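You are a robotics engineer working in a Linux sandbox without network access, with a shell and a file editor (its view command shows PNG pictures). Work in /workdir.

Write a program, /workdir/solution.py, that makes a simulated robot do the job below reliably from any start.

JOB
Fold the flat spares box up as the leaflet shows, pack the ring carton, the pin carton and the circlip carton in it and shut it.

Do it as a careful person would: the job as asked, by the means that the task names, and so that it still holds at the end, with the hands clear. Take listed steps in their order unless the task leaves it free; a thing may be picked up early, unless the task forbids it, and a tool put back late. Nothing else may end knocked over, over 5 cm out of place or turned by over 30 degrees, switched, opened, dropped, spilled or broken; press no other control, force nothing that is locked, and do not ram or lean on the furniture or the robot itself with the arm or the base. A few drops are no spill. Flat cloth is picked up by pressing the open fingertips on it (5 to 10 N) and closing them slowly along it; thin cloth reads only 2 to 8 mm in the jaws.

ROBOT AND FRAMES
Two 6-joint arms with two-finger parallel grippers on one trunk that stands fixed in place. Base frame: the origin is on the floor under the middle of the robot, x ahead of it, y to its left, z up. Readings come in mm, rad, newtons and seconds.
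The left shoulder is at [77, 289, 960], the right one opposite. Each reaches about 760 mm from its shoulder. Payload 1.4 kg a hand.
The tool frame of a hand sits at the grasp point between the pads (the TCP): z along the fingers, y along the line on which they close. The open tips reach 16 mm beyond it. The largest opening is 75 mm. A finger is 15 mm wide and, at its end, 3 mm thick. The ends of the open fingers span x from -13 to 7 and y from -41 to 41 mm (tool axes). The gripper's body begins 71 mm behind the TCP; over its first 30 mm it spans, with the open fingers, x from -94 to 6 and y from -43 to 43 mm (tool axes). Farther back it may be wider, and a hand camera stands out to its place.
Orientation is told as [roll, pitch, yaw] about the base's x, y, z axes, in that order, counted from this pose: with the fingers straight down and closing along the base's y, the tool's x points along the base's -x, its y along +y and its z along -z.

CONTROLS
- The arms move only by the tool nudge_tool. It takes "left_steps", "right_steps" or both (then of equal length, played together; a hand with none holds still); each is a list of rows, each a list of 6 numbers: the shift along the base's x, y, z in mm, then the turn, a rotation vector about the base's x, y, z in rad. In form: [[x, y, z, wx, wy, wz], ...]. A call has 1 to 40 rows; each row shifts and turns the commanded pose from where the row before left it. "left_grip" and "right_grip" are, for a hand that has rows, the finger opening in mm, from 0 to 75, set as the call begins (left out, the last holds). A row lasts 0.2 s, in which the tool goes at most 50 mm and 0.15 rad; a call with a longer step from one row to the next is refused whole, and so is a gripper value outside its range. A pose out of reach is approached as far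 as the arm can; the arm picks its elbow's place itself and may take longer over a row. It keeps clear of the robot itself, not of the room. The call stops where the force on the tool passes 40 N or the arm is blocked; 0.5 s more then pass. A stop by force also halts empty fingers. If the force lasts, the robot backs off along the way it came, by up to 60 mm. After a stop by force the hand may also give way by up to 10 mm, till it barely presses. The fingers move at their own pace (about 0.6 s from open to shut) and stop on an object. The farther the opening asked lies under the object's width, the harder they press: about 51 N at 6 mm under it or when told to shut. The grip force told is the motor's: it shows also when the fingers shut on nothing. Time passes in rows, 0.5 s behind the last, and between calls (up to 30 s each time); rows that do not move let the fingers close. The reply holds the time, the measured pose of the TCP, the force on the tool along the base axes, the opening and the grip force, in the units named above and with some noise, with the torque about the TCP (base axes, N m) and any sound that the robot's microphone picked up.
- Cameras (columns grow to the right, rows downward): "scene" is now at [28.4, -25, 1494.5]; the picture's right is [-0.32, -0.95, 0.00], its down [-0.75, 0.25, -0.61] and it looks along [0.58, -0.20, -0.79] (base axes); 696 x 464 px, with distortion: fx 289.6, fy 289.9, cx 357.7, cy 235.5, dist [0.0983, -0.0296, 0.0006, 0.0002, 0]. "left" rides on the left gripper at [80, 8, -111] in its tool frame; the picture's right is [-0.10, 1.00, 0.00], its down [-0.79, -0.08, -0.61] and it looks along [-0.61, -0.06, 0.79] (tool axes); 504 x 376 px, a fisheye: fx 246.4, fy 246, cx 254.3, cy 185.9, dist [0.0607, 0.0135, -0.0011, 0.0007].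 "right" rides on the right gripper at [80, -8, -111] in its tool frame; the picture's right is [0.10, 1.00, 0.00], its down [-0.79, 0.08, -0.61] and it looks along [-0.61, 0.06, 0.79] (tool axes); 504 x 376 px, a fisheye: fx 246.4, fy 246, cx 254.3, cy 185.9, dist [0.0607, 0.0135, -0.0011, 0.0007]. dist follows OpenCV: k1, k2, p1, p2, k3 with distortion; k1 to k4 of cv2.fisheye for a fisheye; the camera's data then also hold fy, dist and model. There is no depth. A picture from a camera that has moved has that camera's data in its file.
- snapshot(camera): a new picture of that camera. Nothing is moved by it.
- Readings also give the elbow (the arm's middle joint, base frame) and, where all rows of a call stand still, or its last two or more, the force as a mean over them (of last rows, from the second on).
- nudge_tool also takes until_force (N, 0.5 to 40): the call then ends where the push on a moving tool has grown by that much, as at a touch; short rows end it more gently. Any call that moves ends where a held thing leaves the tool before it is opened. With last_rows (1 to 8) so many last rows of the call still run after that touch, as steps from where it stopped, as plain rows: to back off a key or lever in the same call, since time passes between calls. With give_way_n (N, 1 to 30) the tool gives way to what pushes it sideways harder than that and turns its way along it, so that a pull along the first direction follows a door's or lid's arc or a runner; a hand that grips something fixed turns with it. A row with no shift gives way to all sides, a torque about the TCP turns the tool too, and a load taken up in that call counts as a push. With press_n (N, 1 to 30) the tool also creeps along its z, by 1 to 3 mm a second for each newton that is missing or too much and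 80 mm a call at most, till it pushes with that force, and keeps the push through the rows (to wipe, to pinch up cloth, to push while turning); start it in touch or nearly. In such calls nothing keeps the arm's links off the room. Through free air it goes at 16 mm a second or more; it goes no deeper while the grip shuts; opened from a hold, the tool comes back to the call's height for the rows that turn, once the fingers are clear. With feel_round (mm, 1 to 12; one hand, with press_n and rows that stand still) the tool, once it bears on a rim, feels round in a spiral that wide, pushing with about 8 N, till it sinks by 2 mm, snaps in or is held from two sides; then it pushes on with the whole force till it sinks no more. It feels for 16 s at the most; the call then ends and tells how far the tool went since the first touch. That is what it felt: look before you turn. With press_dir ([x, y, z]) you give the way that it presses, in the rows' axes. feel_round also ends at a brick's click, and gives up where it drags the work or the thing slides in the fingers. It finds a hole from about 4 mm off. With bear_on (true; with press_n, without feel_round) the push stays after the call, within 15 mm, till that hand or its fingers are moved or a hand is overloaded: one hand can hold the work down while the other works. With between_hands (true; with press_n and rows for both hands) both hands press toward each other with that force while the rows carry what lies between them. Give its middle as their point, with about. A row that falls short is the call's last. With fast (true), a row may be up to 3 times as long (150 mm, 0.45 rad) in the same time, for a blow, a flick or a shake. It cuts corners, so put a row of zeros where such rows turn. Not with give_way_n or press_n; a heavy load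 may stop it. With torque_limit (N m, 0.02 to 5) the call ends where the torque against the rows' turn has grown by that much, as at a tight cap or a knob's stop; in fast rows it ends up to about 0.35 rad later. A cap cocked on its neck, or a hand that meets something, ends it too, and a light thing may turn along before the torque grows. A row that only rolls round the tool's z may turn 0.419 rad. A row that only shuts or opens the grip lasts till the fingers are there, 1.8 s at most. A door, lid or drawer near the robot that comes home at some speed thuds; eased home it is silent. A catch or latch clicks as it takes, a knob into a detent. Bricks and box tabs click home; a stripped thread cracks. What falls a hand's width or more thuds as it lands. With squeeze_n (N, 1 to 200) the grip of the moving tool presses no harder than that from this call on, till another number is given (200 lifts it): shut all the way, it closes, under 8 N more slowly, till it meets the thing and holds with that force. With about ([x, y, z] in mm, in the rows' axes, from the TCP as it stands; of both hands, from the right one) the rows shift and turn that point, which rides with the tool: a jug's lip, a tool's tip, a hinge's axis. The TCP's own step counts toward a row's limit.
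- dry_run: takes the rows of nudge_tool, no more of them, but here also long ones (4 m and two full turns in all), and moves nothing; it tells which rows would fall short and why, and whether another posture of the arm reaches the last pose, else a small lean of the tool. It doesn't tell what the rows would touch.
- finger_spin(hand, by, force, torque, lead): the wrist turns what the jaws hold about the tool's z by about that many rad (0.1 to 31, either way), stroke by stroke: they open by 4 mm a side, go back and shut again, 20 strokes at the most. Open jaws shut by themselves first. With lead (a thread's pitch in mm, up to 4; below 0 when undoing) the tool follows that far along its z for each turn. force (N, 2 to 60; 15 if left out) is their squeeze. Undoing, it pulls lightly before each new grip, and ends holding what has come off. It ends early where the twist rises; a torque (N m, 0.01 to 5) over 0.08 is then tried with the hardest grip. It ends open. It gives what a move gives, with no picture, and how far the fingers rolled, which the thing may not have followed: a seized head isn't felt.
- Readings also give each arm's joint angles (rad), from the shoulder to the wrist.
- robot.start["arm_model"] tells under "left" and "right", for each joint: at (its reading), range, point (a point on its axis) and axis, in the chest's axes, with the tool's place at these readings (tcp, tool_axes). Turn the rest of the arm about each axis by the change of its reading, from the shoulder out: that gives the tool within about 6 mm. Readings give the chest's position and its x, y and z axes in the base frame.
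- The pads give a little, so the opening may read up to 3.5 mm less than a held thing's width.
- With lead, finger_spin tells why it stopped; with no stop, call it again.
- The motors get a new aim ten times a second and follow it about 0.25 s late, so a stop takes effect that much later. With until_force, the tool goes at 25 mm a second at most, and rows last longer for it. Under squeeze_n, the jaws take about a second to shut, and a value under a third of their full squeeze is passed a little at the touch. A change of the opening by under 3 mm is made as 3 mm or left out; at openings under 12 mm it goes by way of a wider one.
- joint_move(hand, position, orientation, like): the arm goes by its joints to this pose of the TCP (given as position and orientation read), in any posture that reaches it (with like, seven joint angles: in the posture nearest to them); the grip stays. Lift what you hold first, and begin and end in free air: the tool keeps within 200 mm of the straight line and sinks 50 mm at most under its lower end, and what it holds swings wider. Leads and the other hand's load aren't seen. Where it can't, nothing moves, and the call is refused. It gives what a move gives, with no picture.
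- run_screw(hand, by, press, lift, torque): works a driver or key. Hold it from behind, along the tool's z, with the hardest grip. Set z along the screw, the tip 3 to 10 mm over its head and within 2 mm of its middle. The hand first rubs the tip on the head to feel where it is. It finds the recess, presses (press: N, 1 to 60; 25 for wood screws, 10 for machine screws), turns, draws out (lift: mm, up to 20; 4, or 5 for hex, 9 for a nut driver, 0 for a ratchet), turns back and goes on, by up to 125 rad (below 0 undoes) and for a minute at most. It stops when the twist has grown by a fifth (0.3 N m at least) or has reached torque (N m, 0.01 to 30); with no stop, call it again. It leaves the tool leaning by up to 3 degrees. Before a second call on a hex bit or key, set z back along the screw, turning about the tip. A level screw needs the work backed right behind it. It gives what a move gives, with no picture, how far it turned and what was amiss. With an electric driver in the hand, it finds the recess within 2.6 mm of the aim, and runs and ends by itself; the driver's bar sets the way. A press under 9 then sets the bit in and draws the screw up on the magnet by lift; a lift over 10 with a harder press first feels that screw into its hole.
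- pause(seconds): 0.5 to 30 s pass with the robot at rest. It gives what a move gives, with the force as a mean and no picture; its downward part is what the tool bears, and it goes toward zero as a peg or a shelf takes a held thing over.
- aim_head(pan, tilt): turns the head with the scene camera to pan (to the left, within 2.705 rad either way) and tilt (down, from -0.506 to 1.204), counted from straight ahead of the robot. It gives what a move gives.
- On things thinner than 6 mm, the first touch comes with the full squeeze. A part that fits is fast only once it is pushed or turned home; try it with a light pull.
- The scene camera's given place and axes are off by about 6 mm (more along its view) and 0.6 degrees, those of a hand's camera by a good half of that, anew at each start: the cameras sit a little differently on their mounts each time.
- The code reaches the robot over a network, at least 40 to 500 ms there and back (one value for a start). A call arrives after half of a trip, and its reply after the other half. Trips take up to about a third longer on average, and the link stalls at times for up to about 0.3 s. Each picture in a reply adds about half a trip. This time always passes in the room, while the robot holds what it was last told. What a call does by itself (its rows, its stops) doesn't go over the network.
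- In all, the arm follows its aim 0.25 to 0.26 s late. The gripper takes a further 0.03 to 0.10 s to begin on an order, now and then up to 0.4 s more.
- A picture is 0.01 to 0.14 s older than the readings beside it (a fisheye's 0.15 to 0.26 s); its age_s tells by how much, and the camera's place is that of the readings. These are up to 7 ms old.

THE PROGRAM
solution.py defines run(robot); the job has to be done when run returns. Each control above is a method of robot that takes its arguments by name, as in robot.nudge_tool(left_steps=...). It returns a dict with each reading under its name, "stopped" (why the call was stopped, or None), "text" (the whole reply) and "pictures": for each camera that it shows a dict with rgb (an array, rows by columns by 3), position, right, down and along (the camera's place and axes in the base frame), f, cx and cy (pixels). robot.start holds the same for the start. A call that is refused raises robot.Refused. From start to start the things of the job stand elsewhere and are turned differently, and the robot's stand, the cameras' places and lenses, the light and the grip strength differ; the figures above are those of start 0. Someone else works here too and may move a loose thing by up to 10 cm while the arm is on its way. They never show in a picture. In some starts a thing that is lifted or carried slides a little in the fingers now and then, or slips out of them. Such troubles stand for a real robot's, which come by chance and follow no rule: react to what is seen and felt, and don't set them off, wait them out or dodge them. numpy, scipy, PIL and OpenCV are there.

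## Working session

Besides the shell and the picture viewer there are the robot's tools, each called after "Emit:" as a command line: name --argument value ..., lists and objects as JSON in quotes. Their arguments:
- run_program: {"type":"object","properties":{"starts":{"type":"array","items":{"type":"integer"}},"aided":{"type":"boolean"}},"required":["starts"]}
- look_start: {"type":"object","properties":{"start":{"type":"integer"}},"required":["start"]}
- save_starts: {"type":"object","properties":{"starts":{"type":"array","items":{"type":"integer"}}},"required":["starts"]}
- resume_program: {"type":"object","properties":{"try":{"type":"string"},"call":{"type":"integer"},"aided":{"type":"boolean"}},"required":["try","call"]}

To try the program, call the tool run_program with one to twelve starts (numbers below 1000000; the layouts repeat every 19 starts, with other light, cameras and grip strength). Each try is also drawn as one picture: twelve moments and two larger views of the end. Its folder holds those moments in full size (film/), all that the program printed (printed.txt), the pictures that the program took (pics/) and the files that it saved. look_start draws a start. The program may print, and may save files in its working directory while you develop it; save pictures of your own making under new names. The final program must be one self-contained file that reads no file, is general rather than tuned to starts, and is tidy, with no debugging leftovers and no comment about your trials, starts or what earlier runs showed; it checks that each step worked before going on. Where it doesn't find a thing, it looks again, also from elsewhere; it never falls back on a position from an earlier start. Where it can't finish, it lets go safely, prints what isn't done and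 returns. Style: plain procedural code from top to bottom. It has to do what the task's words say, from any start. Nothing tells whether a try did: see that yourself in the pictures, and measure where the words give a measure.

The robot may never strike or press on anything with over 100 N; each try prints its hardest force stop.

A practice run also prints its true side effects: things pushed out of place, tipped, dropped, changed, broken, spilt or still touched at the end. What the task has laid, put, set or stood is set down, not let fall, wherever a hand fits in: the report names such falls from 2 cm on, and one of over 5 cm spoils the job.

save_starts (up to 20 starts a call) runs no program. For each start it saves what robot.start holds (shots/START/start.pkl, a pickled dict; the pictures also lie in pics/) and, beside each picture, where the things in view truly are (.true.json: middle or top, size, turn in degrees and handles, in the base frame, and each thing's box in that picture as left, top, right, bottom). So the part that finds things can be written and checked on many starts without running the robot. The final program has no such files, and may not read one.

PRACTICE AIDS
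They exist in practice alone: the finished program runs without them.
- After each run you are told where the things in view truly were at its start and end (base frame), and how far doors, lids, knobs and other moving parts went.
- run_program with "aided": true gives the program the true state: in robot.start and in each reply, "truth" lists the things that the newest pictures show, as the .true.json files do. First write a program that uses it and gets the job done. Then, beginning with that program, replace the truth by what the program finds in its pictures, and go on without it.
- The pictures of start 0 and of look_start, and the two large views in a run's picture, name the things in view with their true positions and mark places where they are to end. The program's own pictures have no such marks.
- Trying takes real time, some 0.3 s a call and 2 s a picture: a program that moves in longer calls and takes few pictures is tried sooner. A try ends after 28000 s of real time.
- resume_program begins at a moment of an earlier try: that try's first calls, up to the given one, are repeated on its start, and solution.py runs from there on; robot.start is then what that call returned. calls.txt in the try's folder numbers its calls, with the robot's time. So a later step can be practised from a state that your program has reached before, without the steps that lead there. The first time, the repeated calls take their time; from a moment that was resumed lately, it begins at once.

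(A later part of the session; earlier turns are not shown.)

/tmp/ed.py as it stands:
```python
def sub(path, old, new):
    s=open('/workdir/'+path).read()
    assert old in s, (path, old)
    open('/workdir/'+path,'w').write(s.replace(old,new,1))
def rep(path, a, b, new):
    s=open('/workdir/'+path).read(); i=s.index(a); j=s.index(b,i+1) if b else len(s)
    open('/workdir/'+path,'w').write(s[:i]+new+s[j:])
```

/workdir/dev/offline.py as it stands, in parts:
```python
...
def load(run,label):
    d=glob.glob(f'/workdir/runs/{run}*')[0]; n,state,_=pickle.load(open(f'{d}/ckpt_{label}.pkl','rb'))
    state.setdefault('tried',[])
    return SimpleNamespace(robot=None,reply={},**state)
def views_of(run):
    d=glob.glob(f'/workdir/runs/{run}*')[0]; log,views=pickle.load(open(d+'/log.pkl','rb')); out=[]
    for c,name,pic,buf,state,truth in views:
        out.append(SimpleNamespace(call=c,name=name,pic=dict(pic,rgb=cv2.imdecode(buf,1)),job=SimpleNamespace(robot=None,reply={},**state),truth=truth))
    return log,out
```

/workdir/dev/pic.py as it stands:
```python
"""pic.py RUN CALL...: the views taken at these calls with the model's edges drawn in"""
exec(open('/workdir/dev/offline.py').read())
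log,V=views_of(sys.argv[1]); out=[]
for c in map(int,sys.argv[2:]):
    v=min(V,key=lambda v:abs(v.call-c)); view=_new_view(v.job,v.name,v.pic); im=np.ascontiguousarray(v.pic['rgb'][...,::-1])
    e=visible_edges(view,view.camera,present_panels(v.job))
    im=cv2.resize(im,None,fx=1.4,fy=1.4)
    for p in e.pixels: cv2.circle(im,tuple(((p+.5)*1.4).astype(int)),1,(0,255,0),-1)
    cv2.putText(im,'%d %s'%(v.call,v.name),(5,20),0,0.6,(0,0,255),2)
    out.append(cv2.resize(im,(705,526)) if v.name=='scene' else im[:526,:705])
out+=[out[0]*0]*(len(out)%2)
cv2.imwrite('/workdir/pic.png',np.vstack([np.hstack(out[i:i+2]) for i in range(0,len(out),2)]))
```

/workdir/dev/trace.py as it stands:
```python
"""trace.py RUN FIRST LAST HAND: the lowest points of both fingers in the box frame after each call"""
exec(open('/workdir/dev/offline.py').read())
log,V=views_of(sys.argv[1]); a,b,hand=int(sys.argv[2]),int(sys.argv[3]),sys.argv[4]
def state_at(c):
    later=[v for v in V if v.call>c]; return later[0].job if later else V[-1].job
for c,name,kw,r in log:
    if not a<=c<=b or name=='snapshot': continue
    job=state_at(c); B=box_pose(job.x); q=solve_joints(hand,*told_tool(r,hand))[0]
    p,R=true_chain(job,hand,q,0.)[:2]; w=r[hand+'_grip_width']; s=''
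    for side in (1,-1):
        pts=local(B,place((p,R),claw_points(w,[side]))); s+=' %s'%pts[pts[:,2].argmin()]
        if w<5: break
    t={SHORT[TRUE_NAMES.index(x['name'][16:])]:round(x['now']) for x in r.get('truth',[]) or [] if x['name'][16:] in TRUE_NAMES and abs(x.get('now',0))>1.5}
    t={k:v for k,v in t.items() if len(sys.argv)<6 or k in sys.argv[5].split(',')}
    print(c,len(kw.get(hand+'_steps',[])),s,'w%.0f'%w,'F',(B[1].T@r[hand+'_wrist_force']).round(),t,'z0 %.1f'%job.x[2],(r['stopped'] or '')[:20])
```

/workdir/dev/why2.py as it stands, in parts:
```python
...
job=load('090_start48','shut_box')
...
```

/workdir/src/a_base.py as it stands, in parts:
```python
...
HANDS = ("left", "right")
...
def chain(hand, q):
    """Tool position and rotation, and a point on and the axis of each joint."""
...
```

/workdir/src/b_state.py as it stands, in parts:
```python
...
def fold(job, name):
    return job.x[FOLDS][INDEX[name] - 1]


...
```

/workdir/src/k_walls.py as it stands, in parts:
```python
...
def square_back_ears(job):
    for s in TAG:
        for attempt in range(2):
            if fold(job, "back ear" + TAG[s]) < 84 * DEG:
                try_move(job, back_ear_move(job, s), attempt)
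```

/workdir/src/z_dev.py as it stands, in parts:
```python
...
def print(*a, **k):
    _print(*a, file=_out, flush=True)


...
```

View /workdir/pic.png

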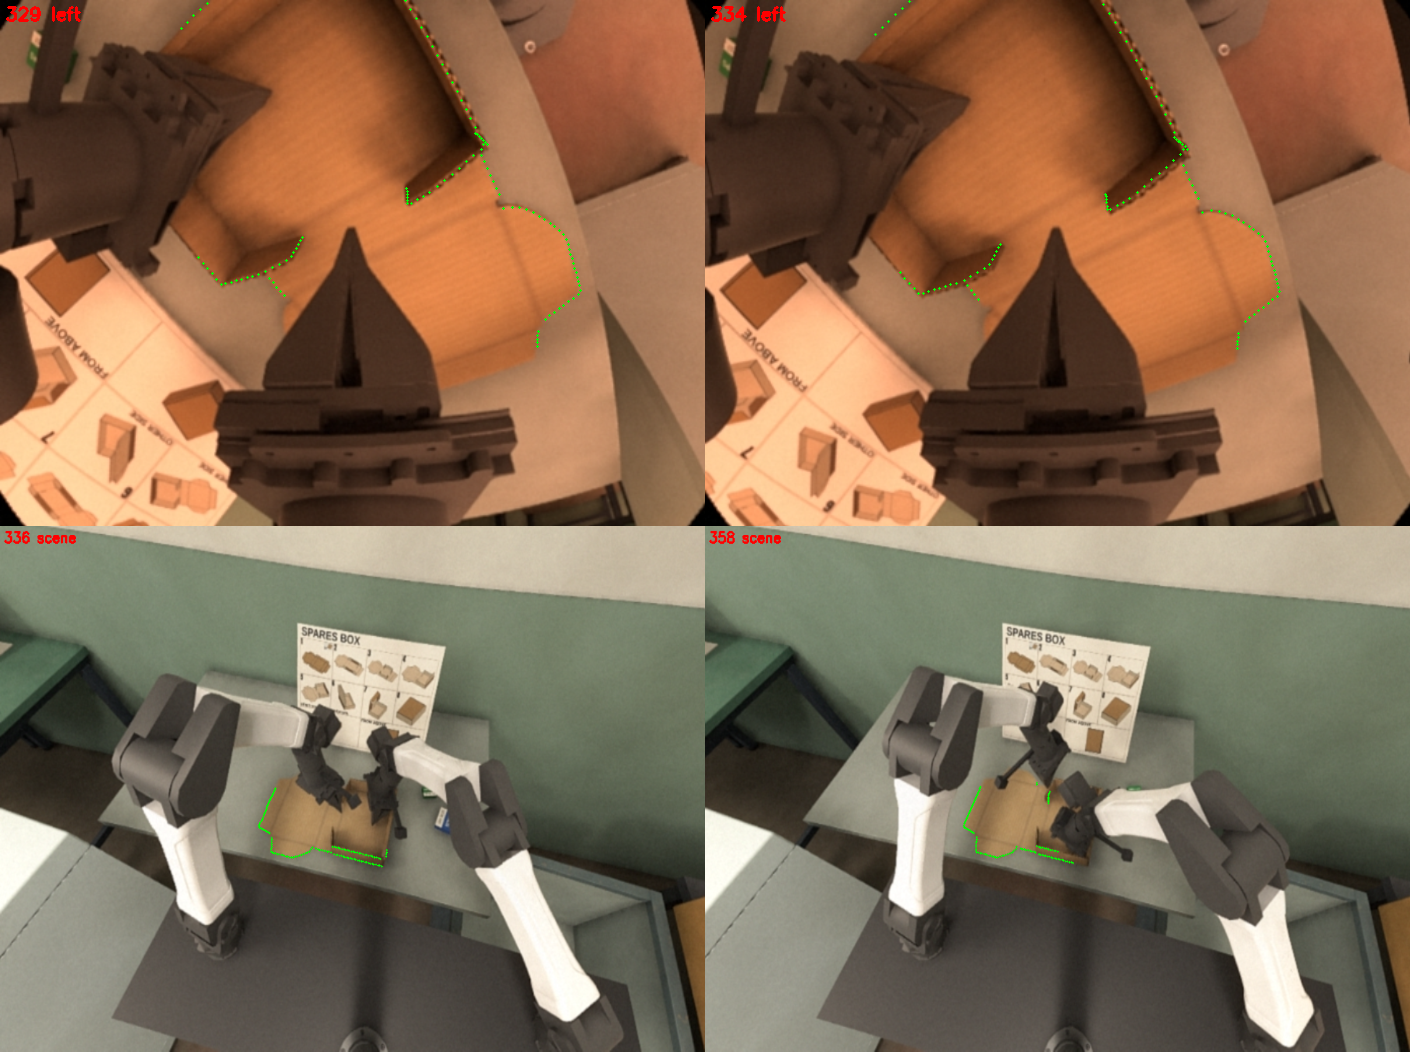

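```bash
cd /workdir && cat src/e_motion.py; sed -n '/^def absorb/,/^$/p;/^def note_reply/,/^$/p' src/b_state.py; grep -n "^def " src/b_state.py
```

```text
# ---------------------------------------------------------------- moving

ROW_SHIFT, ROW_TURN = 46.0, 0.14
MOST_LEAD = 84.0  # how far the motors' aim may lie beyond the hand before the arm counts as blocked


def lead_size(leads):
    """A lead counts for more if it is upward."""
    return np.linalg.norm(leads + 20 * EZ, axis=-1)


def lead_joints(job, hand, path):
    """Aims that make the joints follow path in spite of their friction, and the way each last went."""
    arm = job.arms[hand]
    lag = joint_lag(job, hand, path)
    play = arm_errors(job, hand)[0][5]
    before, way = arm.q + play * arm.way - JOINT_FLEX * joint_strain(job, hand), arm.way.copy()
    aims = []
    for q, dead in zip(path, lag):
        way = np.clip(way + (q - before) / 0.0015, -1, 1)
        aims.append(q + way * (dead - play))
        before = q
    return np.array(aims), way


def rows_for(hand, aims):
    """Splits each step between aims so that no row is too long. Returns the number of rows for each step."""
    position, rot = chain(hand, aims)[:2]
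    shift = np.linalg.norm(np.diff(position, axis=0), axis=1)
    angle = np.linalg.norm(turn_between(rot[:-1], rot[1:]), axis=1)
    return np.maximum(np.ceil(np.maximum(shift / ROW_SHIFT, angle / ROW_TURN) * 1.04), 1).astype(int)


def send(job, aims, grips=None, rest=0, **options):
    """Plays joint aims (the same number for each hand named). Returns why it stopped early, or None."""
    aims = {hand: np.vstack([job.arms[hand].aim, a, np.repeat(a[-1:], rest, 0)]) for hand, a in aims.items()}
    parts = np.max([rows_for(hand, a) for hand, a in aims.items()], 0)
    times = np.r_[0, np.concatenate([k + np.arange(1, n + 1) / n for k, n in enumerate(parts)])]
    for first in range(0, len(times) - 1, 40):
        call = dict(options)
        for hand in aims:
            some = between(aims[hand], times[first:first + 41])
            position, rot = chain(hand, some)[:2]
            rows = np.hstack([np.diff(position, axis=0), turn_between(rot[:-1], rot[1:])])
            call[hand + "_steps"] = rows.round(6).tolist()
            if first == 0 and grips and grips.get(hand) is not None:
                call[hand + "_grip"] = job.arms[hand].asked = float(grips[hand])
            job.arms[hand].aim = some[-1]
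        reply = job.robot.nudge_tool(**call)
        take_reply(job, reply)
        if reply["stopped"] or "out of reach" in reply["text"]:
            for hand in aims:
                job.arms[hand].aim, job.arms[hand].lost = job.arms[hand].q.copy(), 0.03
            return reply["stopped"] or "out of reach"
    return None


def within_lead(hand, q, aims, offsets, most=MOST_LEAD):
    """The aims with as much of the offsets as keeps them near enough to the joints q."""
    shares = np.linspace(1, 0, 26)[:, None, None]
    sizes = lead_size(chain(hand, aims + shares * offsets)[0] - chain(hand, q)[0])
    return aims + shares[np.argmax((sizes < most) | (shares[..., 0] == 0), 0), 0] * offsets


def follow(job, paths, grips=None, rest=0, free=False, pushes=None, beside=None, surge=0, **options):
    """Moves true hands through poses, one for each row. With free, nothing touches them at the end.

    Till the last rows, the pushes may take a lead that is greater by surge.
    """
    aims, ways, starts = dict(beside or {}), {}, {}
    for hand, (positions, rots) in paths.items():
        q, room = motor_joints(job, hand, positions, rots)
        if room.min() < -0.03:
            raise Failed(f"the {hand} hand cannot reach where it is needed")
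        aims[hand], ways[hand] = lead_joints(job, hand, q)
        if pushes and hand in pushes:
            most = MOST_LEAD + surge * np.clip(np.arange(len(q))[::-1] / 3, 0, 1)
            aims[hand] = within_lead(hand, q, aims[hand], push_offset(hand, q, pushes[hand]), most)
        aims[hand] = np.clip(aims[hand], JOINT_LOW + 0.005, JOINT_HIGH - 0.005)
        starts[hand] = np.vstack([job.arms[hand].q, q])
    stopped = send(job, aims, grips, rest, **options)
    for hand in paths:
        job.arms[hand].way = ways[hand]
        if free and not stopped:
            learn_lag(job, hand, starts[hand])
    return stopped


def learn_lag(job, hand, path):
    """After a free move, corrects the aim that the robot is thought to hold, by where the joints came to rest."""
    arm = job.arms[hand]
    went = np.array([(path[-1] - path[k]) * arm.way for k in range(max(len(path) - 4, 0), len(path) - 1)]).max(0)
    clear = went > 0.006 + 2 * (arm.lost > 0.01) * JOINT_LAG
    lag = joint_lag(job, hand, arm.q)
    miss = (arm.aim - arm.q - arm.way * lag) * clear
    gain = arm.lost ** 2 / (arm.lost ** 2 + 0.003 ** 2)
    arm.aim = arm.aim - gain * miss
    arm.lag_scale = np.clip(arm.lag_scale + 0.08 * (1 - gain) * miss * arm.way / lag, 0.6, 1.6)
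    arm.lost = np.hypot(np.sqrt(1 - gain * clear) * arm.lost, 0.0005)


def push_offset(hand, q, pushes):
    """How far beyond q the joints have to be aimed for the fingertips to press with these forces (N).

    Three more columns, if there are any, give a moment (N mm).
    """
    pushes = np.asarray(pushes, float)[..., None, :]
    position, rot, points, axes = chain(hand, q)
    torques = (np.cross(axes, (position + rot @ TIP)[..., None, :] - points) * pushes[..., :3]).sum(-1)
    if pushes.shape[-1] > 3:
        torques = torques + (axes * pushes[..., 3:]).sum(-1)
    return torques / 1000 * (1 / JOINT_STIFFNESS + JOINT_FLEX)


def line(start, end, step=25.0, tip=TIP, rows=None):
    """Poses from start (left out) to end that move the point tip along a straight line."""
    a, b = place(start, tip), place(end, tip)
    rotvec = turn_between(start[1], end[1])
    rows = rows or int(max(np.linalg.norm(b - a) / step, np.linalg.norm(rotvec) / min(step / 220, 0.11))) + 1
    share = np.arange(1, rows + 1)[:, None] / rows
    rots = turn(share * rotvec) @ start[1]
    return a + share * (b - a) - rots @ tip, rots


def at_tip(point, rot, tip=TIP):
    return np.asarray(point, float) - rot @ tip, rot


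def joined(*paths):
    return np.concatenate([p[0] for p in paths]), np.concatenate([p[1] for p in paths])


def settle(job, hand, pose, tip=TIP, within=1.2, tries=4):
    """Corrects a free hand till the point tip is where pose puts it."""
    for _ in range(tries):
        if np.linalg.norm(tip_place(job, hand, tip) - place(pose, tip)) < within:
            break
        follow(job, {hand: line(tool_pose(job, hand), pose, tip=tip, rows=1)}, free=True)


def slide(job, hand, pose, step=25.0, grip=None, tip=TIP, free=True, **options):
    return follow(job, {hand: line(tool_pose(job, hand), pose, step, tip)}, {hand: grip}, free=free, **options)


def through(job, hand, points, rot, tip, forces=None, brace=None, **options):
    """Takes the tool's point tip through points, one for each row, while the holding hand bears the forces brace."""
    points = np.asarray(points, float)
    path = (points - rot @ tip, np.broadcast_to(rot, (len(points), 3, 3)))
    helper, beside = job.arms[OTHER[hand]], {}
    if brace is not None and helper.holds is not None:
        offsets = push_offset(OTHER[hand], helper.q, np.asarray(brace) * [-0.6, -0.6, 0])
        beside[OTHER[hand]] = within_lead(OTHER[hand], helper.q, helper.hold_aim, offsets, MOST_LEAD + 15)
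    if follow(job, {hand: path}, pushes=None if forces is None else {hand: np.asarray(forces)}, beside=beside, **options):
        raise Failed(f"the {hand} hand was stopped at the box")


def wait(job, seconds):
    take_reply(job, job.robot.pause(seconds=seconds))


def shut_jaws(job, hand, squeeze):
    """Grips with a squeeze (N). Returns the opening."""
    arm = job.arms[hand]
    arm.gripping = True
    send(job, {hand: arm.aim[None]}, {hand: 0}, rest=8, squeeze_n=squeeze)
    return arm.opening


def open_jaws(job, hand, opening):
    arm = job.arms[hand]
    for _ in range(3):
        send(job, {hand: arm.aim[None]}, {hand: opening}, rest=2, squeeze_n=200)
        if arm.opening > opening - 6:
            arm.gripping, arm.load = False, None
            return
    raise Failed(f"the {hand} hand does not open")


def tool_choices(toward, tilts, leans, twists, sift=True):
    """Rotations whose fingertips tilt toward a heading and lean across it (degrees)."""
    tilt, lean, twist = grid_points(tilts, leans, twists).T * DEG
    rots = spin(2, toward) @ spin(1, -tilt) @ spin(0, lean) @ spin(2, twist) @ DOWN
    return rots[rots[:, 2, 2] < -0.62] if sift else rots


def hand_rotation(heading, lean, lean_heading=None):
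    """The fingers' tips lean toward lean_heading; upright, the camera looks toward heading."""
    lean_heading = heading if lean_heading is None else lean_heading
    return spin(2, lean_heading) @ spin(1, -np.asarray(lean)) @ spin(2, heading - np.asarray(lean_heading)) @ DOWN


def bearing(hand, point):
    return heading_of(point[:2] - ARM_BASE[hand][:2])


def park_pose(hand):
    side = np.sign(ARM_BASE[hand][1])
    return np.array([310.0, side * 380, 1040.0]), hand_rotation(side * 0.3, 0.33)


def absorb(job, slope, prior, change, posterior):
    """Takes into the filter what a fit found out about the quantities slope @ state."""
    gain = np.linalg.solve(prior, slope @ job.cov).T
    job.x = job.x + gain @ change
    job.cov = job.cov - gain @ (prior - posterior) @ gain.T
    job.cov = (job.cov + job.cov.T) / 2

21:def told_tool(reply, hand):
26:def new_job(robot):
46:def box_pose(x):
50:def in_box(job, point):
54:def box_heading(job, way):
59:def table_height(job):
63:def present_panels(job):
67:def folded(job, angles):
72:def fold(job, name):
76:def expect(job, name, angle, spread):
84:def expect_curl(job, angle, spread):
91:def crease_spreads(job):
95:def doubt(job, creases, spread):
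101:def loosen(job, shift=0.0, folds=0.0):
107:def twin(job):
112:def joint_terms(hand, q, way):
120:def arm_errors(job, hand):
125:def true_chain(job, hand, q, way):
133:def joint_lag(job, hand, q):
138:def joint_strain(job, hand):
145:def tool_pose(job, hand):
150:def tip_place(job, hand, tip=TIP):
154:def motor_joints(job, hand, position, rot):
167:def camera_mount(job, hand):
172:def camera_state(job, name, picture):
193:def absorb(job, slope, prior, change, posterior):
201:def take_reply(job, reply):
216:def arm_shapes(job, hand):
```

```bash
cd /workdir && sed -n '199,215p' src/b_state.py; cat > dev/aimwhy.py <<'EOF'
"""aimwhy.py RUN FIRST LAST HAND: commanded pose (sum of rows since the last reset) against the measured one"""
exec(open('/workdir/dev/offline.py').read())
log,V=views_of(sys.argv[1]); a,b,hand=int(sys.argv[2]),int(sys.argv[3]),sys.argv[4]
for v in V:
    if a<=v.call<=b:
        arm=v.job.arms[hand]; print(v.call,v.name,'aim-q',((arm.aim-arm.q)*1000).round(),'lost %.4f'%np.max(arm.lost),np.round(arm.lost,3),'lag',np.round(arm.lag_scale,1),'tip lead',(chain(hand,arm.aim)[0]-chain(hand,arm.q)[0]).round())
for c,name,kw,r in log:
    if a<=c<=b and name!='snapshot':
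        extra=[l for l in r['text'].split('\n') if not l.startswith(('clock','left_','right_','chest','head pan','left joints','right joints','stops so far'))]
        if extra: print(c,[k for k in kw if 'steps' in k],extra)
EOF
python3 dev/aimwhy.py 103_start80 275 400 left | cut -c1-220; grep -h "held thing" runs/103_*/out.txt | cut -c1-70 | head -30
```

```text
def take_reply(job, reply):
    job.reply = reply
    job.clicks += sum(line.count("click") for line in reply["text"].splitlines() if line.startswith("heard"))
    for hand in HANDS:
        arm = job.arms[hand]
        q = solve_joints(hand, *told_tool(reply, hand))[0]
        keep = np.exp(-np.linalg.norm(q - arm.q) ** 1.5 / 0.8)
        i = np.arange(6, 12) + ARM[hand].start
        job.x[i] *= keep
        job.cov[i, :] *= keep
        job.cov[:, i] *= keep
        job.cov[i, i] += (1 - keep ** 2) * ARM_SPREAD[6:12] ** 2
        arm.q, arm.opening = q, reply[hand + "_grip_width"]


275 right aim-q [-10.  94.  49.  39. 167. -32.] lost 0.0014 [0. 0. 0. 0. 0. 0.] lag [1.  1.  0.9 1.4 1.2 1.3] tip lead [-44.  33. -49.]
276 left aim-q [-10.  94.  49.  39. 167. -32.] lost 0.0014 [0. 0. 0. 0. 0. 0.] lag [1.  1.  0.9 1.4 1.2 1.3] tip lead [-44.  33. -49.]
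277 scene aim-q [-10.  94.  49.  39. 167. -32.] lost 0.0014 [0. 0. 0. 0. 0. 0.] lag [1.  1.  0.9 1.4 1.2 1.3] tip lead [-44.  33. -49.]
279 right aim-q [-10.  94.  48.  39. 168. -33.] lost 0.0014 [0. 0. 0. 0. 0. 0.] lag [1.  1.  0.9 1.4 1.2 1.3] tip lead [-44.  33. -49.]
316 right aim-q [ -3.  94.  51.  59. 213. -48.] lost 0.0014 [0. 0. 0. 0. 0. 0.] lag [1.  1.  0.9 1.4 1.2 1.3] tip lead [-46.  43. -54.]
323 right aim-q [ -6.  93.  50.  55. 188. -44.] lost 0.0014 [0. 0. 0. 0. 0. 0.] lag [1.  1.  0.9 1.4 1.2 1.3] tip lead [-46.  38. -52.]
329 left aim-q [ 94. 103.  87. -44. -97. -66.] lost 0.0013 [0. 0. 0. 0. 0. 0.] lag [0.8 1.3 1.2 1.6 1.6 1. ] tip lead [-29.  21. -41.]
334 left aim-q [ 91.  43.  57.   3. -79. -83.] lost 0.0014 [0. 0. 0. 0. 0. 0.] lag [1.6 1.1 0.9 1.5 1.6 1.4] tip lead [-20.  22. -18.]
335 right aim-q [ 91.  43.  57.   3. -79. -83.] lost 0.0014 [0. 0. 0. 0. 0. 0.] lag [1.6 1.1 0.9 1.5 1.6 1.4] tip lead [-20.  22. -18.]
336 scene aim-q [ 91.  43.  57.   3. -79. -83.] lost 0.0014 [0. 0. 0. 0. 0. 0.] lag [1.6 1.1 0.9 1.5 1.6 1.4] tip lead [-20.  22. -18.]
338 left aim-q [ 65.  63.  12.  24. -59. -90.] lost 0.0014 [0. 0. 0. 0. 0. 0.] lag [1.6 0.8 0.9 1.4 1.6 1.6] tip lead [-16.  16. -18.]
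343 left aim-q [ 52.  56. -15.  67. -51. -69.] lost 0.0015 [0. 0. 0. 0. 0. 0.] lag [1.6 0.6 0.9 1.5 1.6 1.6] tip lead [-14.  13. -11.]
344 right aim-q [ 52.  56. -15.  67. -51. -69.] lost 0.0015 [0. 0. 0. 0. 0. 0.] lag [1.6 0.6 0.9 1.5 1.6 1.6] tip lead [-14.  13. -11.]
345 scene aim-q [ 52.  56. -15.  67. -51. -69.] lost 0.0015 [0. 0. 0. 0. 0. 0.] lag [1.6 0.6 0.9 1.5 1.6 1.6] tip lead [-14.  13. -11.]
351 left aim-q [-12.  43.  14. -14.  40.  -3.] lost 0.0014 [0. 0. 0. 0. 0. 0.] lag [1.6 0.8 0.6 1.5 1.4 1.5] tip lead [ -7.   3. -21.]
356 left aim-q [  2. -10.   9.  29.  39.  -7.] lost 0.0015 [0. 0. 0. 0. 0. 0.] lag [1.5 0.7 0.6 1.5 1.4 1.5] tip lead [-6. 10.  1.]
357 right aim-q [  2. -10.   9.  29.  39.  -7.] lost 0.0015 [0. 0. 0. 0. 0. 0.] lag [1.5 0.7 0.6 1.5 1.4 1.5] tip lead [-6. 10.  1.]
358 scene aim-q [  2. -10.   9.  29.  39.  -7.] lost 0.0015 [0. 0. 0. 0. 0. 0.] lag [1.5 0.7 0.6 1.5 1.4 1.5] tip lead [-6. 10.  1.]
364 left aim-q [ -10.   -8.   81. -100.   22.   -1.] lost 0.0014 [0. 0. 0. 0. 0. 0.] lag [1.6 0.6 0.6 1.6 1.3 1.4] tip lead [ -1.  -0. -17.]
371 left aim-q [ -1. -62.  81. -58.  50.   4.] lost 0.0015 [0. 0. 0. 0. 0. 0.] lag [1.5 0.8 0.6 1.3 1.3 1.3] tip lead [-2.  9.  5.]
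372 right aim-q [ -1. -62.  81. -58.  50.   4.] lost 0.0015 [0. 0. 0. 0. 0. 0.] lag [1.5 0.8 0.6 1.3 1.3 1.3] tip lead [-2.  9.  5.]
373 scene aim-q [ -1. -62.  81. -58.  50.   4.] lost 0.0015 [0. 0. 0. 0. 0. 0.] lag [1.5 0.8 0.6 1.3 1.3 1.3] tip lead [-2.  9.  5.]
379 left aim-q [ -5.  45.  -1.  -9.  10. -16.] lost 0.0014 [0. 0. 0. 0. 0. 0.] lag [1.6 0.9 0.7 1.3 1.2 1.3] tip lead [ -5.  -0. -15.]
390 left aim-q [  7.  -9. -15.  30.  26. -15.] lost 0.0015 [0. 0. 0. 0. 0. 0.] lag [1.5 0.8 0.7 1.3 1.2 1.3] tip lead [-3.  7.  7.]
391 right aim-q [  7.  -9. -15.  30.  26. -15.] lost 0.0015 [0. 0. 0. 0. 0. 0.] lag [1.5 0.8 0.7 1.3 1.2 1.3] tip lead [-3.  7.  7.]
392 scene aim-q [  7.  -9. -15.  30.  26. -15.] lost 0.0015 [0. 0. 0. 0. 0. 0.] lag [1.5 0.8 0.7 1.3 1.2 1.3] tip lead [-3.  7.  7.]
397 left aim-q [  9.  35.  -1. -11.  -8. -26.] lost 0.0014 [0. 0. 0. 0. 0. 0.] lag [1.5 0.9 0.6 1.3 1.2 1.3] tip lead [ -2.   1. -10.]
310 ['right_steps'] ['stopped in row 2 (right hand): the held thing left the tool; the commanded pose is now the measured one']
319 ['left_steps', 'right_steps'] ['heard: click, click']
   [110] stopped in row 21 (left hand): the held thing left the tool; 
   [310] stopped in row 2 (right hand): the held thing left the tool; 
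```

```bash
cd /workdir && cat > dev/resets.py <<'EOF'
import pickle,glob,numpy as np
for d in sorted(glob.glob('/workdir/runs/09*')+glob.glob('/workdir/runs/10*')+glob.glob('/workdir/runs/08*')):
    try: log,V=pickle.load(open(d+'/log.pkl','rb'))
    except Exception: continue
    for i,(c,name,kw,r) in enumerate(log):
        if name=='nudge_tool' and (r['stopped'] or 'out of reach' in r['text']) and 0<i<len(log)-2:
            for h in ('left','right'):
                if h+'_steps' not in kw and log[i-1][3][h+'_wrist_force'][2]>10:
                    print(d[14:],c,h,'Fz',[round(log[k][3][h+'_wrist_force'][2]) for k in (i-1,i,i+1,i+2)],(r['stopped'] or 'reach')[-95:-45] or 'reach')
EOF
python3 dev/resets.py | tail -40
```

```text
081_start12 428 left Fz [18, 4, 1, 1] in row 9 (right hand): the held thing left the too
081_start12 550 left Fz [14, 4, 2, 2] in row 4 (right hand): the held thing left the too
081_start20 419 left Fz [19, 3, 1, 1] in row 4 (right hand): the held thing left the too
081_start27 307 left Fz [21, 5, 2, 1] in row 9 (right hand): the held thing left the tooTraceback (most recent call last):
  File "/workdir/dev/resets.py", line 9, in <module>
    print(d[14:],c,h,'Fz',[round(log[k][3][h+'_wrist_force'][2]) for k in (i-1,i,i+1,i+2)],(r['stopped'] or 'reach')[-95:-45] or 'reach')
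                                 ~~~~~~~~~^^^^^^^^^^^^^^^^^^
KeyError: 'right_wrist_force'
```

```bash
cd /workdir && sed -i "s/        if name=='nudge_tool' and/        if i==0: log[:]=[e for e in log if e[1]!='snapshot']\n        if name=='nudge_tool' and/; s/(r\['stopped'\] or 'reach')\[-95:-45\] or 'reach'/(r['stopped'] or 'REACH')[:75]/" dev/resets.py && python3 dev/resets.py | tail -50
```

```text
081_start12 428 left Fz [18, 4, 1, 1] stopped in row 9 (right hand): the held thing left the tool; the commanded 
081_start12 550 left Fz [14, 4, 2, 2] stopped in row 4 (right hand): the held thing left the tool; the commanded 
081_start20 419 left Fz [19, 3, 1, 1] stopped in row 4 (right hand): the held thing left the tool; the commanded 
081_start27 307 left Fz [21, 5, 2, 1] stopped in row 9 (right hand): the held thing left the tool; the commanded 
081_start27 488 right Fz [12, 12, 12, 0] REACH
081_start29 341 left Fz [18, 3, 1, 2] stopped in row 5 (right hand): the held thing left the tool; the commanded 
081_start32 416 left Fz [19, 3, 1, 2] stopped in row 5 (right hand): the held thing left the tool; the commanded 
081_start33 370 left Fz [22, 5, 3, 3] stopped in row 7 (right hand): the held thing left the tool; the commanded 
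081_start5 312 left Fz [21, 3, 2, 2] stopped in row 6 (right hand): the held thing left the tool; the commanded 
081_start9 418 left Fz [20, 5, 2, 3] stopped in row 4 (right hand): the held thing left the tool; the commanded 
090_start52 386 right Fz [19, 19, 19, 19] REACH
091_start39 497 left Fz [21, 21, 21, -3] REACH
095_start48 431 right Fz [19, 17, 18, 18] REACH
095_start48 521 right Fz [11, 11, 11, 1] REACH
095_start54 331 left Fz [19, 20, 19, 19] REACH
097_start67 454 right Fz [12, 14, 13, 13] REACH
097_start70 475 right Fz [10, 10, 11, 11] REACH
098_start71 330 left Fz [20, 4, 2, 2] stopped in row 3 (right hand): the held thing left the tool; the commanded 
099_start71 443 left Fz [22, 5, 3, 3] stopped in row 3 (right hand): the held thing left the tool; the commanded 
099_start71 647 left Fz [21, 4, 3, 1] stopped in row 1 (right hand): the held thing left the tool; the commanded 
101_start71 331 left Fz [19, 4, 2, 2] stopped in row 2 (right hand): the held thing left the tool; the commanded 
103_start75 458 right Fz [16, 15, 16, 15] REACH
103_start79 427 left Fz [18, 3, 3, 3] stopped in row 1 (right hand): the force on the tool passed its limit at 40
103_start80 310 left Fz [21, 2, 1, 0] stopped in row 2 (right hand): the held thing left the tool; the commanded 
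103_start80 401 right Fz [18, 1, 0, 1] stopped in row 22 (right hand): the force on the tool passed its limit at 4
103_start86 438 right Fz [14, 14, 13, 14] REACH
```

```bash
cd /workdir && python3 - <<'EOF'
exec(open('/workdir/dev/ed.py').read())
sub('src/e_motion.py','''            for hand in aims:
                job.arms[hand].aim, job.arms[hand].lost''','''            for hand in HANDS if reply["stopped"] else aims:
                job.arms[hand].aim, job.arms[hand].lost''')
sub('src/k_walls.py','''        for attempt in range(2):
            if fold(job, "back ear"''','''        for attempt in range(4):
            if fold(job, "back ear"''')
EOF
sed -n '26,138p' src/g_survey.py; sed -n '/^def read_creases/,/^def fit_share/p' src/c_vision.py; sed -n '/^def expect/,/^def twin/p' src/b_state.py
```

```text
def aim_head(job, pan):
    take_reply(job, job.robot.aim_head(pan=float(pan), tilt=1.0))


def locate_box(job, near, reach, yaws):
    """Searches the head camera's pictures for the box. Returns the view that shows it."""
    for pan in (0.0, -0.5, 0.5):
        aim_head(job, heading_of(near) + pan)
        view, trial = take_view(job, "scene"), twin(job)
        score, x, y, yaw = find_box(job, view, near, reach, yaws)
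        trial.x[STAND] = x, y, wrap(yaw)
        loosen(trial, shift=12)
        read_creases(trial, [view])
        if score > 0.3 and fit_share([view]) > 0.65:
            job.x, job.cov = trial.x, trial.cov
            return view
    raise Failed("the box was not found")


def look_again(job):
    """With the hands parked, finds where the box is and how it is folded. Returns the head camera's view."""
    loosen(job, 4, 5 * DEG)
    aim_head(job, heading_of(job.x))
    views, trial = [take_view(job, name) for name in ("scene", *HANDS)], twin(job)
    read_creases(trial, views)
    doubt(trial, 1 + np.flatnonzero(crease_spreads(job) > 9 * DEG), 12 * DEG)
    read_creases(trial, views)
    if fit_share(views[:1]) > 0.85:
        job.x, job.cov = trial.x, trial.cov
    else:
        locate_box(job, job.x[:2], 200, job.x[5] + np.arange(-60, 61, 4) * DEG)
        read_creases(job, views)
    return views[0]


def view_pose(job, hand, target, distance, twist=0.0, sideways=0.0):
    """A clear pose from which the hand's camera sees target just beyond the fingertips, or None."""
    toward = bearing(hand, target)
    eye, axes = camera_mount(job, hand)
    for lean in np.arange(0, 1.0, 0.1):
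        rot = hand_rotation(toward + twist, np.hypot(lean, sideways), toward + np.arctan2(sideways, lean))
        position = target - rot @ (eye + distance * unit(axes @ [0, -0.2, 1]))
        position[2] = max(position[2], job.x[2] + 75)
        q, room = motor_joints(job, hand, position, rot)
        if room > 0.12 and hand_gaps(job, hand, q[None], WIDE, present_panels(job))[1][0] > 25:
            return position, rot
    return None


def calibrate(job, hand):
    """Looks at the flat blank from several postures, which shows the arm's and the camera's errors."""
    fingers = 0
    for twist, sideways, distance in ((0, 0, 300), (0.9, 0.3, 260), (-0.9, -0.3, 260), (0, 0, 235)):
        pose = view_pose(job, hand, in_box(job, [0, 30, 0]), distance, twist, sideways)
        if pose is None:
            continue
        travel(job, hand, pose, WIDE)
        wait(job, 0.5)
        picture = take_picture(job, hand)
        if fingers < 2:
            fingers += fit_fingers(job, hand, picture)
        view, trial = new_view(job, hand, picture), twin(job)
        fit_box(trial, view)
        if fit_share([view]) > 0.7:
            job.x, job.cov = trial.x, trial.cov
        else:
            park(job, hand)
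            look_again(job)
    park(job, hand)


def note_cartons(job, view, names):
    """Notes where a view shows these cartons. Returns those that it does not show."""
    return [name for name in names if not find_carton(job, view, name, np.array([420.0, 0, 0]), 480)]


def search_cartons(job, names):
    """Looks for cartons with the head, then with the hands' cameras. Returns those that were not found."""
    for pan in (-0.4, 0.3):
        if names:
            aim_head(job, pan)
            names = note_cartons(job, look(job, "scene"), names)
    aim_head(job, heading_of(job.x))
    for hand, x, y in (("right", 270, -120), ("right", 480, -120), ("left", 270, 150), ("left", 480, 150)):
        pose = view_pose(job, hand, np.array([x, y, job.x[2]]), 330) if names else None
        if pose is not None:
            travel(job, hand, pose, WIDE)
            names = note_cartons(job, look(job, hand), names)
            park(job, hand)
    return names


def survey(job):
    """Finds the blank, the leaflet, the table and the cartons, and the errors of the arms and cameras."""
    paths = {hand: line(tool_pose(job, hand), park_pose(hand), rows=12) for hand in HANDS}
    follow(job, paths, {hand: WIDE for hand in HANDS}, free=True)
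    view = locate_box(job, np.array([400.0, 80.0]), 400, np.arange(0, 360, 4) * DEG)
    for pan in (0.7, -0.3):
        if find_leaflet(job, view):
            break
        aim_head(job, pan)
        view = look(job, "scene")
    for hand in HANDS:
        calibrate(job, hand)
    aim_head(job, heading_of(job.x))
    view = look(job, "scene")
    find_leaflet(job, view)
    find_table(job, view)
    search_cartons(job, note_cartons(job, view, CARTON_SIZE))
    note_footing(job)


def read_creases(job, views):
    """Fits the box to several views, searching for each crease that is in doubt."""
    for k in np.flatnonzero(crease_spreads(job) > 9 * DEG):
        if PANELS[k + 1].name != "inner":
            read_crease(job, views, PANELS[k + 1].name)
    fit_views(job, views)


def finger_outline(opening):
    """Points on the fingers' outline as their own camera sees it, with the edges' directions and outsides."""
    rows = []
    for side in (1, -1):
        for z in np.arange(13.0, -10, -2):
            back, front = (np.interp(-z, -FINGER[:, 0], FINGER[:, k]) for k in (1, 2))
            thick = 3 + 0.05 * (16 - z) + 0.003 * (16 - z) ** 2
            rows.append([back, side * opening / 2, z, 0.8, 0, 1, 0, -side, 0])
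            rows.append([front, side * (opening / 2 + thick), z, -0.08, -side * 0.15, 1, 0, side, 0])
        for y in (1.0, 1.4, 1.8):
            rows.append([6, side * (opening / 2 + y), 16, 0, 1, 0, 0, 0, 1])
    rows = np.array(rows)
    return rows[:, :3], rows[:, 3:6], rows[:, 6:]


def fit_fingers(job, hand, picture):
    """Finds how the hand's camera sits on its mount from where it sees the open fingers."""
    points, along, away = finger_outline(job.arms[hand].opening)
    light = np.exp(colour_maps(picture)[1])
    slope = np.eye(len(job.x))[ARM[hand]][-6:]
    prior = slope @ job.cov @ slope.T
    weight = np.linalg.inv(prior)
    change = np.zeros(6)
    for spread in (7.0, 5.0, 3.0, 2.0, 1.5, 1.5):
        camera = shifted_camera(camera_mount(job, hand), change)
        pixels = project(picture, camera, points)
        gradient = np.stack([project(picture, camera, points + e) - pixels for e in np.eye(3)], -1)
        normal = unit(np.einsum("nij,nj->ni", gradient, along)[:, ::-1] * [1, -1])
        normal *= np.sign(np.einsum("ni,nij,nj->n", normal, gradient, away))[:, None]
        g = np.einsum("ni,nij->nj", normal, gradient)
        offsets = np.arange(-2.5 * spread - 1, 2.5 * spread + 1.1, 0.5)
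        profile = sample(light, pixels[:, None] + normal[:, None] * offsets[:, None])
        rise = (profile[:, 4:] - profile[:, :-4]) / 150 * (profile[:, :-4] < 120)
        found, ok = strongest(offsets[2:-2], np.nan_to_num(rise), np.full(len(points), spread), 0.1)
        slopes = np.hstack([-g, -np.cross(points - camera[0], g)])
        step = np.zeros(6)
        for tolerance in (spread, spread / 2):
            trust = ok / (1 + ((found - slopes @ step) / tolerance) ** 2) ** 2 / 0.8 ** 2
            posterior = np.linalg.inv(weight + slopes.T @ (slopes * trust[:, None]))
            step = posterior @ (slopes.T @ (trust * found) - weight @ change)
        change = change + step
    share = (ok & (np.abs(found) < 1.2)).mean()
    if share > 0.7:
        absorb(job, slope, prior, change, posterior)
    return share > 0.7


def expect(job, name, angle, spread):
    """Tells the filter that a crease has been moved."""
    i = FOLDS.start + INDEX[name] - 1
    job.x[i] = angle
    job.cov[i, :] = job.cov[:, i] = 0
    job.cov[i, i] = spread ** 2


def expect_curl(job, angle, spread):
    """Tells the filter the angle between the front and the inner wall, which the rim's two creases share."""
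    share = np.interp(angle, [0, 60 * DEG, np.pi], [0, 52 * DEG, 78 * DEG])
    expect(job, "rim", share, spread)
    expect(job, "inner", angle - share, 4 * DEG)


def crease_spreads(job):
    return np.sqrt(np.diag(job.cov)[FOLDS])


def doubt(job, creases, spread):
    """Tells the filter that creases (panel indices) may have given, but for those that the tabs have locked."""
    i = [FOLDS.start + k - 1 for k in creases if not (job.locked and PANELS[k].name in LOCKED_PANELS)]
    job.cov[i, i] += spread ** 2


def loosen(job, shift=0.0, folds=0.0):
    """Tells the filter that the box may have slid and its bent creases may have crept."""
    job.cov[STAND, STAND] += (shift * np.array([1, 1, 1 / 120])) ** 2
    doubt(job, 1 + np.flatnonzero(np.abs(job.x[FOLDS]) > 3 * DEG), folds)


def twin(job):
```

```bash
cd /workdir && grep -v '^$' runs/103_start79/out.txt | sed -n '/--- raise_front/,$p' | sed 's/ box 0 0 y0//' | cut -c1-150 | head -70
```

```text
--- raise_front at call 261, clock 597
 261 >> slide l at [-102.8  -30.    24. ] from [438. 166.  23.] to [425. 135.  -7.]
 265 l 89/90 (+437 +166 +23)
 273 l 88/89 (+415 +135 -8)
 273 >> pry inner: l 0.0/0.5 at [ -15. -171.] z [  -0.   -0. -100.] hold [0, 0] [ -0.   0. 100.] var 0.0 2s
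 275 l 83/95 (+415 +133 -8)
 286 l 78/86 43/57 75/76 (+413 +133 -8)
 286 >> lift inner: r 0.1/1.3 at [   0. -171.] z [ 32.   7. -95.] hold [-32.  40.] [ 12. -29. -95.] var 0.0 1s
 290 r 67/68 (+413 +133 -8)
       pushed 100% 3.1 N 
 308 r 70/77 74/81 72/73 (+414 +132 -8)
--- lock_front at call 308, clock 700
 308 >> roll inner: r 0.3/0.9 at 0 z [ 26.  -0. -97.] hold [-32.  40.] [0. 0. 0.] var 0.0 1s
 310 r 75/85 (+413 +133 -8)
       pushed 96% 8.6 N 
 343 r 18/50 142/158 53/60 (+413 +131 -8)
 370 r 25/49 148/157 55/65 (+413 +130 -8)
 370 >> roll inner: r 0.9/1.7 at 0 z [ 26.  -0. -97.] hold [ 0. 40.] [ 34. -58. -74.] var 0.5 1s
 377 r 15/65 96/130 75/79 (+414 +130 -8)
       pushed 0% 7.8 N 
 393 !! the inner wall was not caught 
 401 A 253/256 (+413 +132 -9)
 401 >> roll inner: r 0.4/1.3 at 0 z [ 38.  -0. -92.] hold [ 0. 40.] [ 35. -58. -74.] var 1.0 1s
 407 r 64/103 75/92 64/68 (+413 +133 -9)
       pushed 98% 8.3 N 
   [427] stopped in row 1 (right hand): the force on the tool passed its limit at 40 N (the readings are from after the stop); the commanded pose is n
 428 !! the inner wall was not caught 
 437 A 271/273 (+413 +131 -9)
 437 >> roll inner: r 0.7/1.8 at 12 z [ 38.  -0. -92.] hold [ 0. 40.] [ 35. -58. -74.] var 1.5 1s
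 443 r 65/91 98/114 87/93 (+413 +132 -9)
       pushed 63% 8.3 N 
 465 r 24/53 82/135 62/66 (+409 +132 -9)
 492 r 27/52 82/136 66/74 (+408 +131 -9)
 492 >> roll inner: r 1.0/2.0 at 0 z [ 26.  -0. -97.] hold [ 0. 40.] [ 30. -34. -89.] var 2.0 1s
 499 r 85/94 (+408 +131 -9)
       pushed 100% 7.8 N 
 516 r 76/86 (+408 +130 -8)
 543 r 34/57 62/122 81/93 (+407 +129 -8)
 543 >> roll inner: r 1.7/2.6 at 12 z [ 38.  -0. -92.] hold [ 0. 40.] [ 33. -59. -74.] var 2.5 1s
 550 r 79/81 (+407 +130 -8)
       pushed 0% 7.8 N 
 558 !! the inner wall was not caught 
 566 A 247/250 (+404 +133 -8)
 566 !! the inner wall's tabs have not clicked home 
Traceback (most recent call last):
  File "solution.py", line 3202, in run
  File "solution.py", line 2488, in lock_front
<run_path>.Failed: the inner wall's tabs have not clicked home
--- fail at call 566, clock 1171
```

```bash
cd /workdir && python3 dev/trace.py 103_start79 311 350 right | cut -c1-90; python3 dev/pic.py 103_start79 310 341 343 368
```

```text
311 6  [  -3.9 -149.3   43.1] [  -3.8 -217.4   47. ] w66 F [-5. -9.  3.] {} z0 743.8 
312 4  [  -3.5 -133.    56.6] [  -3.1 -201.2   58.8] w66 F [-6. -9.  3.] {} z0 743.8 
313 4  [  -2.9 -113.5   67. ] [  -2.2 -181.8   65.9] w66 F [-5. -9.  3.] {} z0 743.8 
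314 4  [ -2.8 -95.8  72.2] [  -2.4 -164.1   71.5] w66 F [-6. -9.  1.] {} z0 743.8 
315 4  [ -2.7 -77.9  74.2] [  -2.4 -146.2   74.3] w66 F [ -6. -10.   1.] {} z0 743.8 
316 4  [ -2.9 -63.   74.1] [  -2.6 -131.2   73.8] w66 F [ -7. -11.   2.] {} z0 743.8 
317 4  [ -2.8 -48.   68.5] [  -2.5 -116.2   68.2] w66 F [ -7. -15.   4.] {} z0 743.8 
318 4  [ -2.4 -37.9  59. ] [  -2.1 -106.1   59. ] w66 F [ -6. -12.   9.] {} z0 743.8 
319 4  [ -2.4 -37.8  57.9] [  -2.1 -106.    58. ] w66 F [-4. -7. 10.] {} z0 743.8 
320 4  [ -2.5 -37.4  57.2] [  -2.2 -105.6   57.2] w66 F [-4. -8. 11.] {} z0 743.8 
321 4  [ -2.5 -37.3  56.3] [  -2.2 -105.5   56.3] w66 F [-4. -7. 12.] {} z0 743.8 
322 4  [  0.6 -46.4  64.7] [   0.9 -114.7   64.4] w66 F [3. 5. 0.] {} z0 743.8 
323 0  [  0.4 -47.2  65.7] [   1.  -115.6   65.4] w66 F [5. 7. 0.] {} z0 743.8 
324 3  [ -1.8 -44.3  58.2] [  -2.  -112.6   58.1] w66 F [-7. -9. 10.] {} z0 743.8 
325 3  [ -2.9 -47.3  51.9] [  -3.  -115.7   51.2] w66 F [ 0.  1. 21.] {} z0 743.8 
326 0  [ -2.4 -46.2  50.7] [  -2.3 -114.7   49.5] w66 F [-3. -1. 21.] {} z0 743.8 
327 0  [ -2.5 -46.8  49.7] [  -2.4 -115.3   48.7] w66 F [-1. -1. 20.] {} z0 743.8 
328 0  [ -2.3 -46.8  48.9] [  -2.2 -115.3   47.9] w66 F [-2.  0. 20.] {} z0 743.8 
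329 5  [  0.3 -46.4  63.6] [   0.4 -114.8   63.8] w66 F [-1. -1. -2.] {} z0 743.8 
330 0  [  0.4 -46.6  64. ] [   0.7 -115.    64.1] w66 F [ 0.  1. -2.] {} z0 743.8 
331 3  [ -2.9 -43.   55.1] [  -2.6 -111.3   55.4] w66 F [ -6. -10.  11.] {} z0 743.8 
332 4  [ -5.5 -52.   13.5] [  -6.4 -121.    15.7] w67 F [0. 4. 6.] {} z0 743.8 
333 5  [ -7.  -48.6   1.5] [  -6.9 -117.7    2.9] w67 F [-5. -3. -1.] {} z0 743.8 
334 8  [ -8.  -54.4   2.9] [ -8.3 -80.6   3.7] w24 F [-7. -7.  0.] {} z0 743.8 
335 8  [ -6.1 -52.4   4.2] [ -5.9 -79.2   5. ] w24 F [-1.  0.  0.] {} z0 743.8 
336 8  [ -6.6 -53.    0.4] [ -6.6 -79.4   1.1] w24 F [-8. -8. 10.] {} z0 743.8 
337 8  [ -5.1 -65.7   3.1] [ -5.2 -76.8   3.3] w9 F [ 4. 10.  1.] {} z0 743.8 
338 3  [  2.3 -30.5   3.1] [   2.4 -108.     3.2] w75 F [5. 9. 0.] {} z0 743.8 
339 7  [ -5.3 -30.8  82.2] [  -4.8 -108.3   81.8] w75 F [ 1. -0. -3.] {} z0 743.8 
340 3  [  1.2 -65.   77.1] w0 F [-5. -7. -1.] {} z0 743.8 
344 5  [  2.7 -66.1  63.8] w0 F [3. 6. 1.] {} z0 743.9 
345 2  [  1.  -64.2  55.3] w0 F [2. 4. 4.] {} z0 743.9 
346 5  [  1.6 -64.8  56. ] w0 F [6. 8. 4.] {} z0 743.9 
347 5  [  1.1 -65.5  53.6] w0 F [4. 7. 7.] {} z0 743.9 
348 5  [  0.6 -62.4  47.4] w0 F [ 4.  7. 12.] {} z0 743.9 
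349 5  [  0.7 -64.3  46.2] w0 F [ 3.  6. 17.] {} z0 743.9 
350 5  [  3.6 -63.7  52.3] w0 F [ 4.  9. -1.] {} z0 743.9 
```

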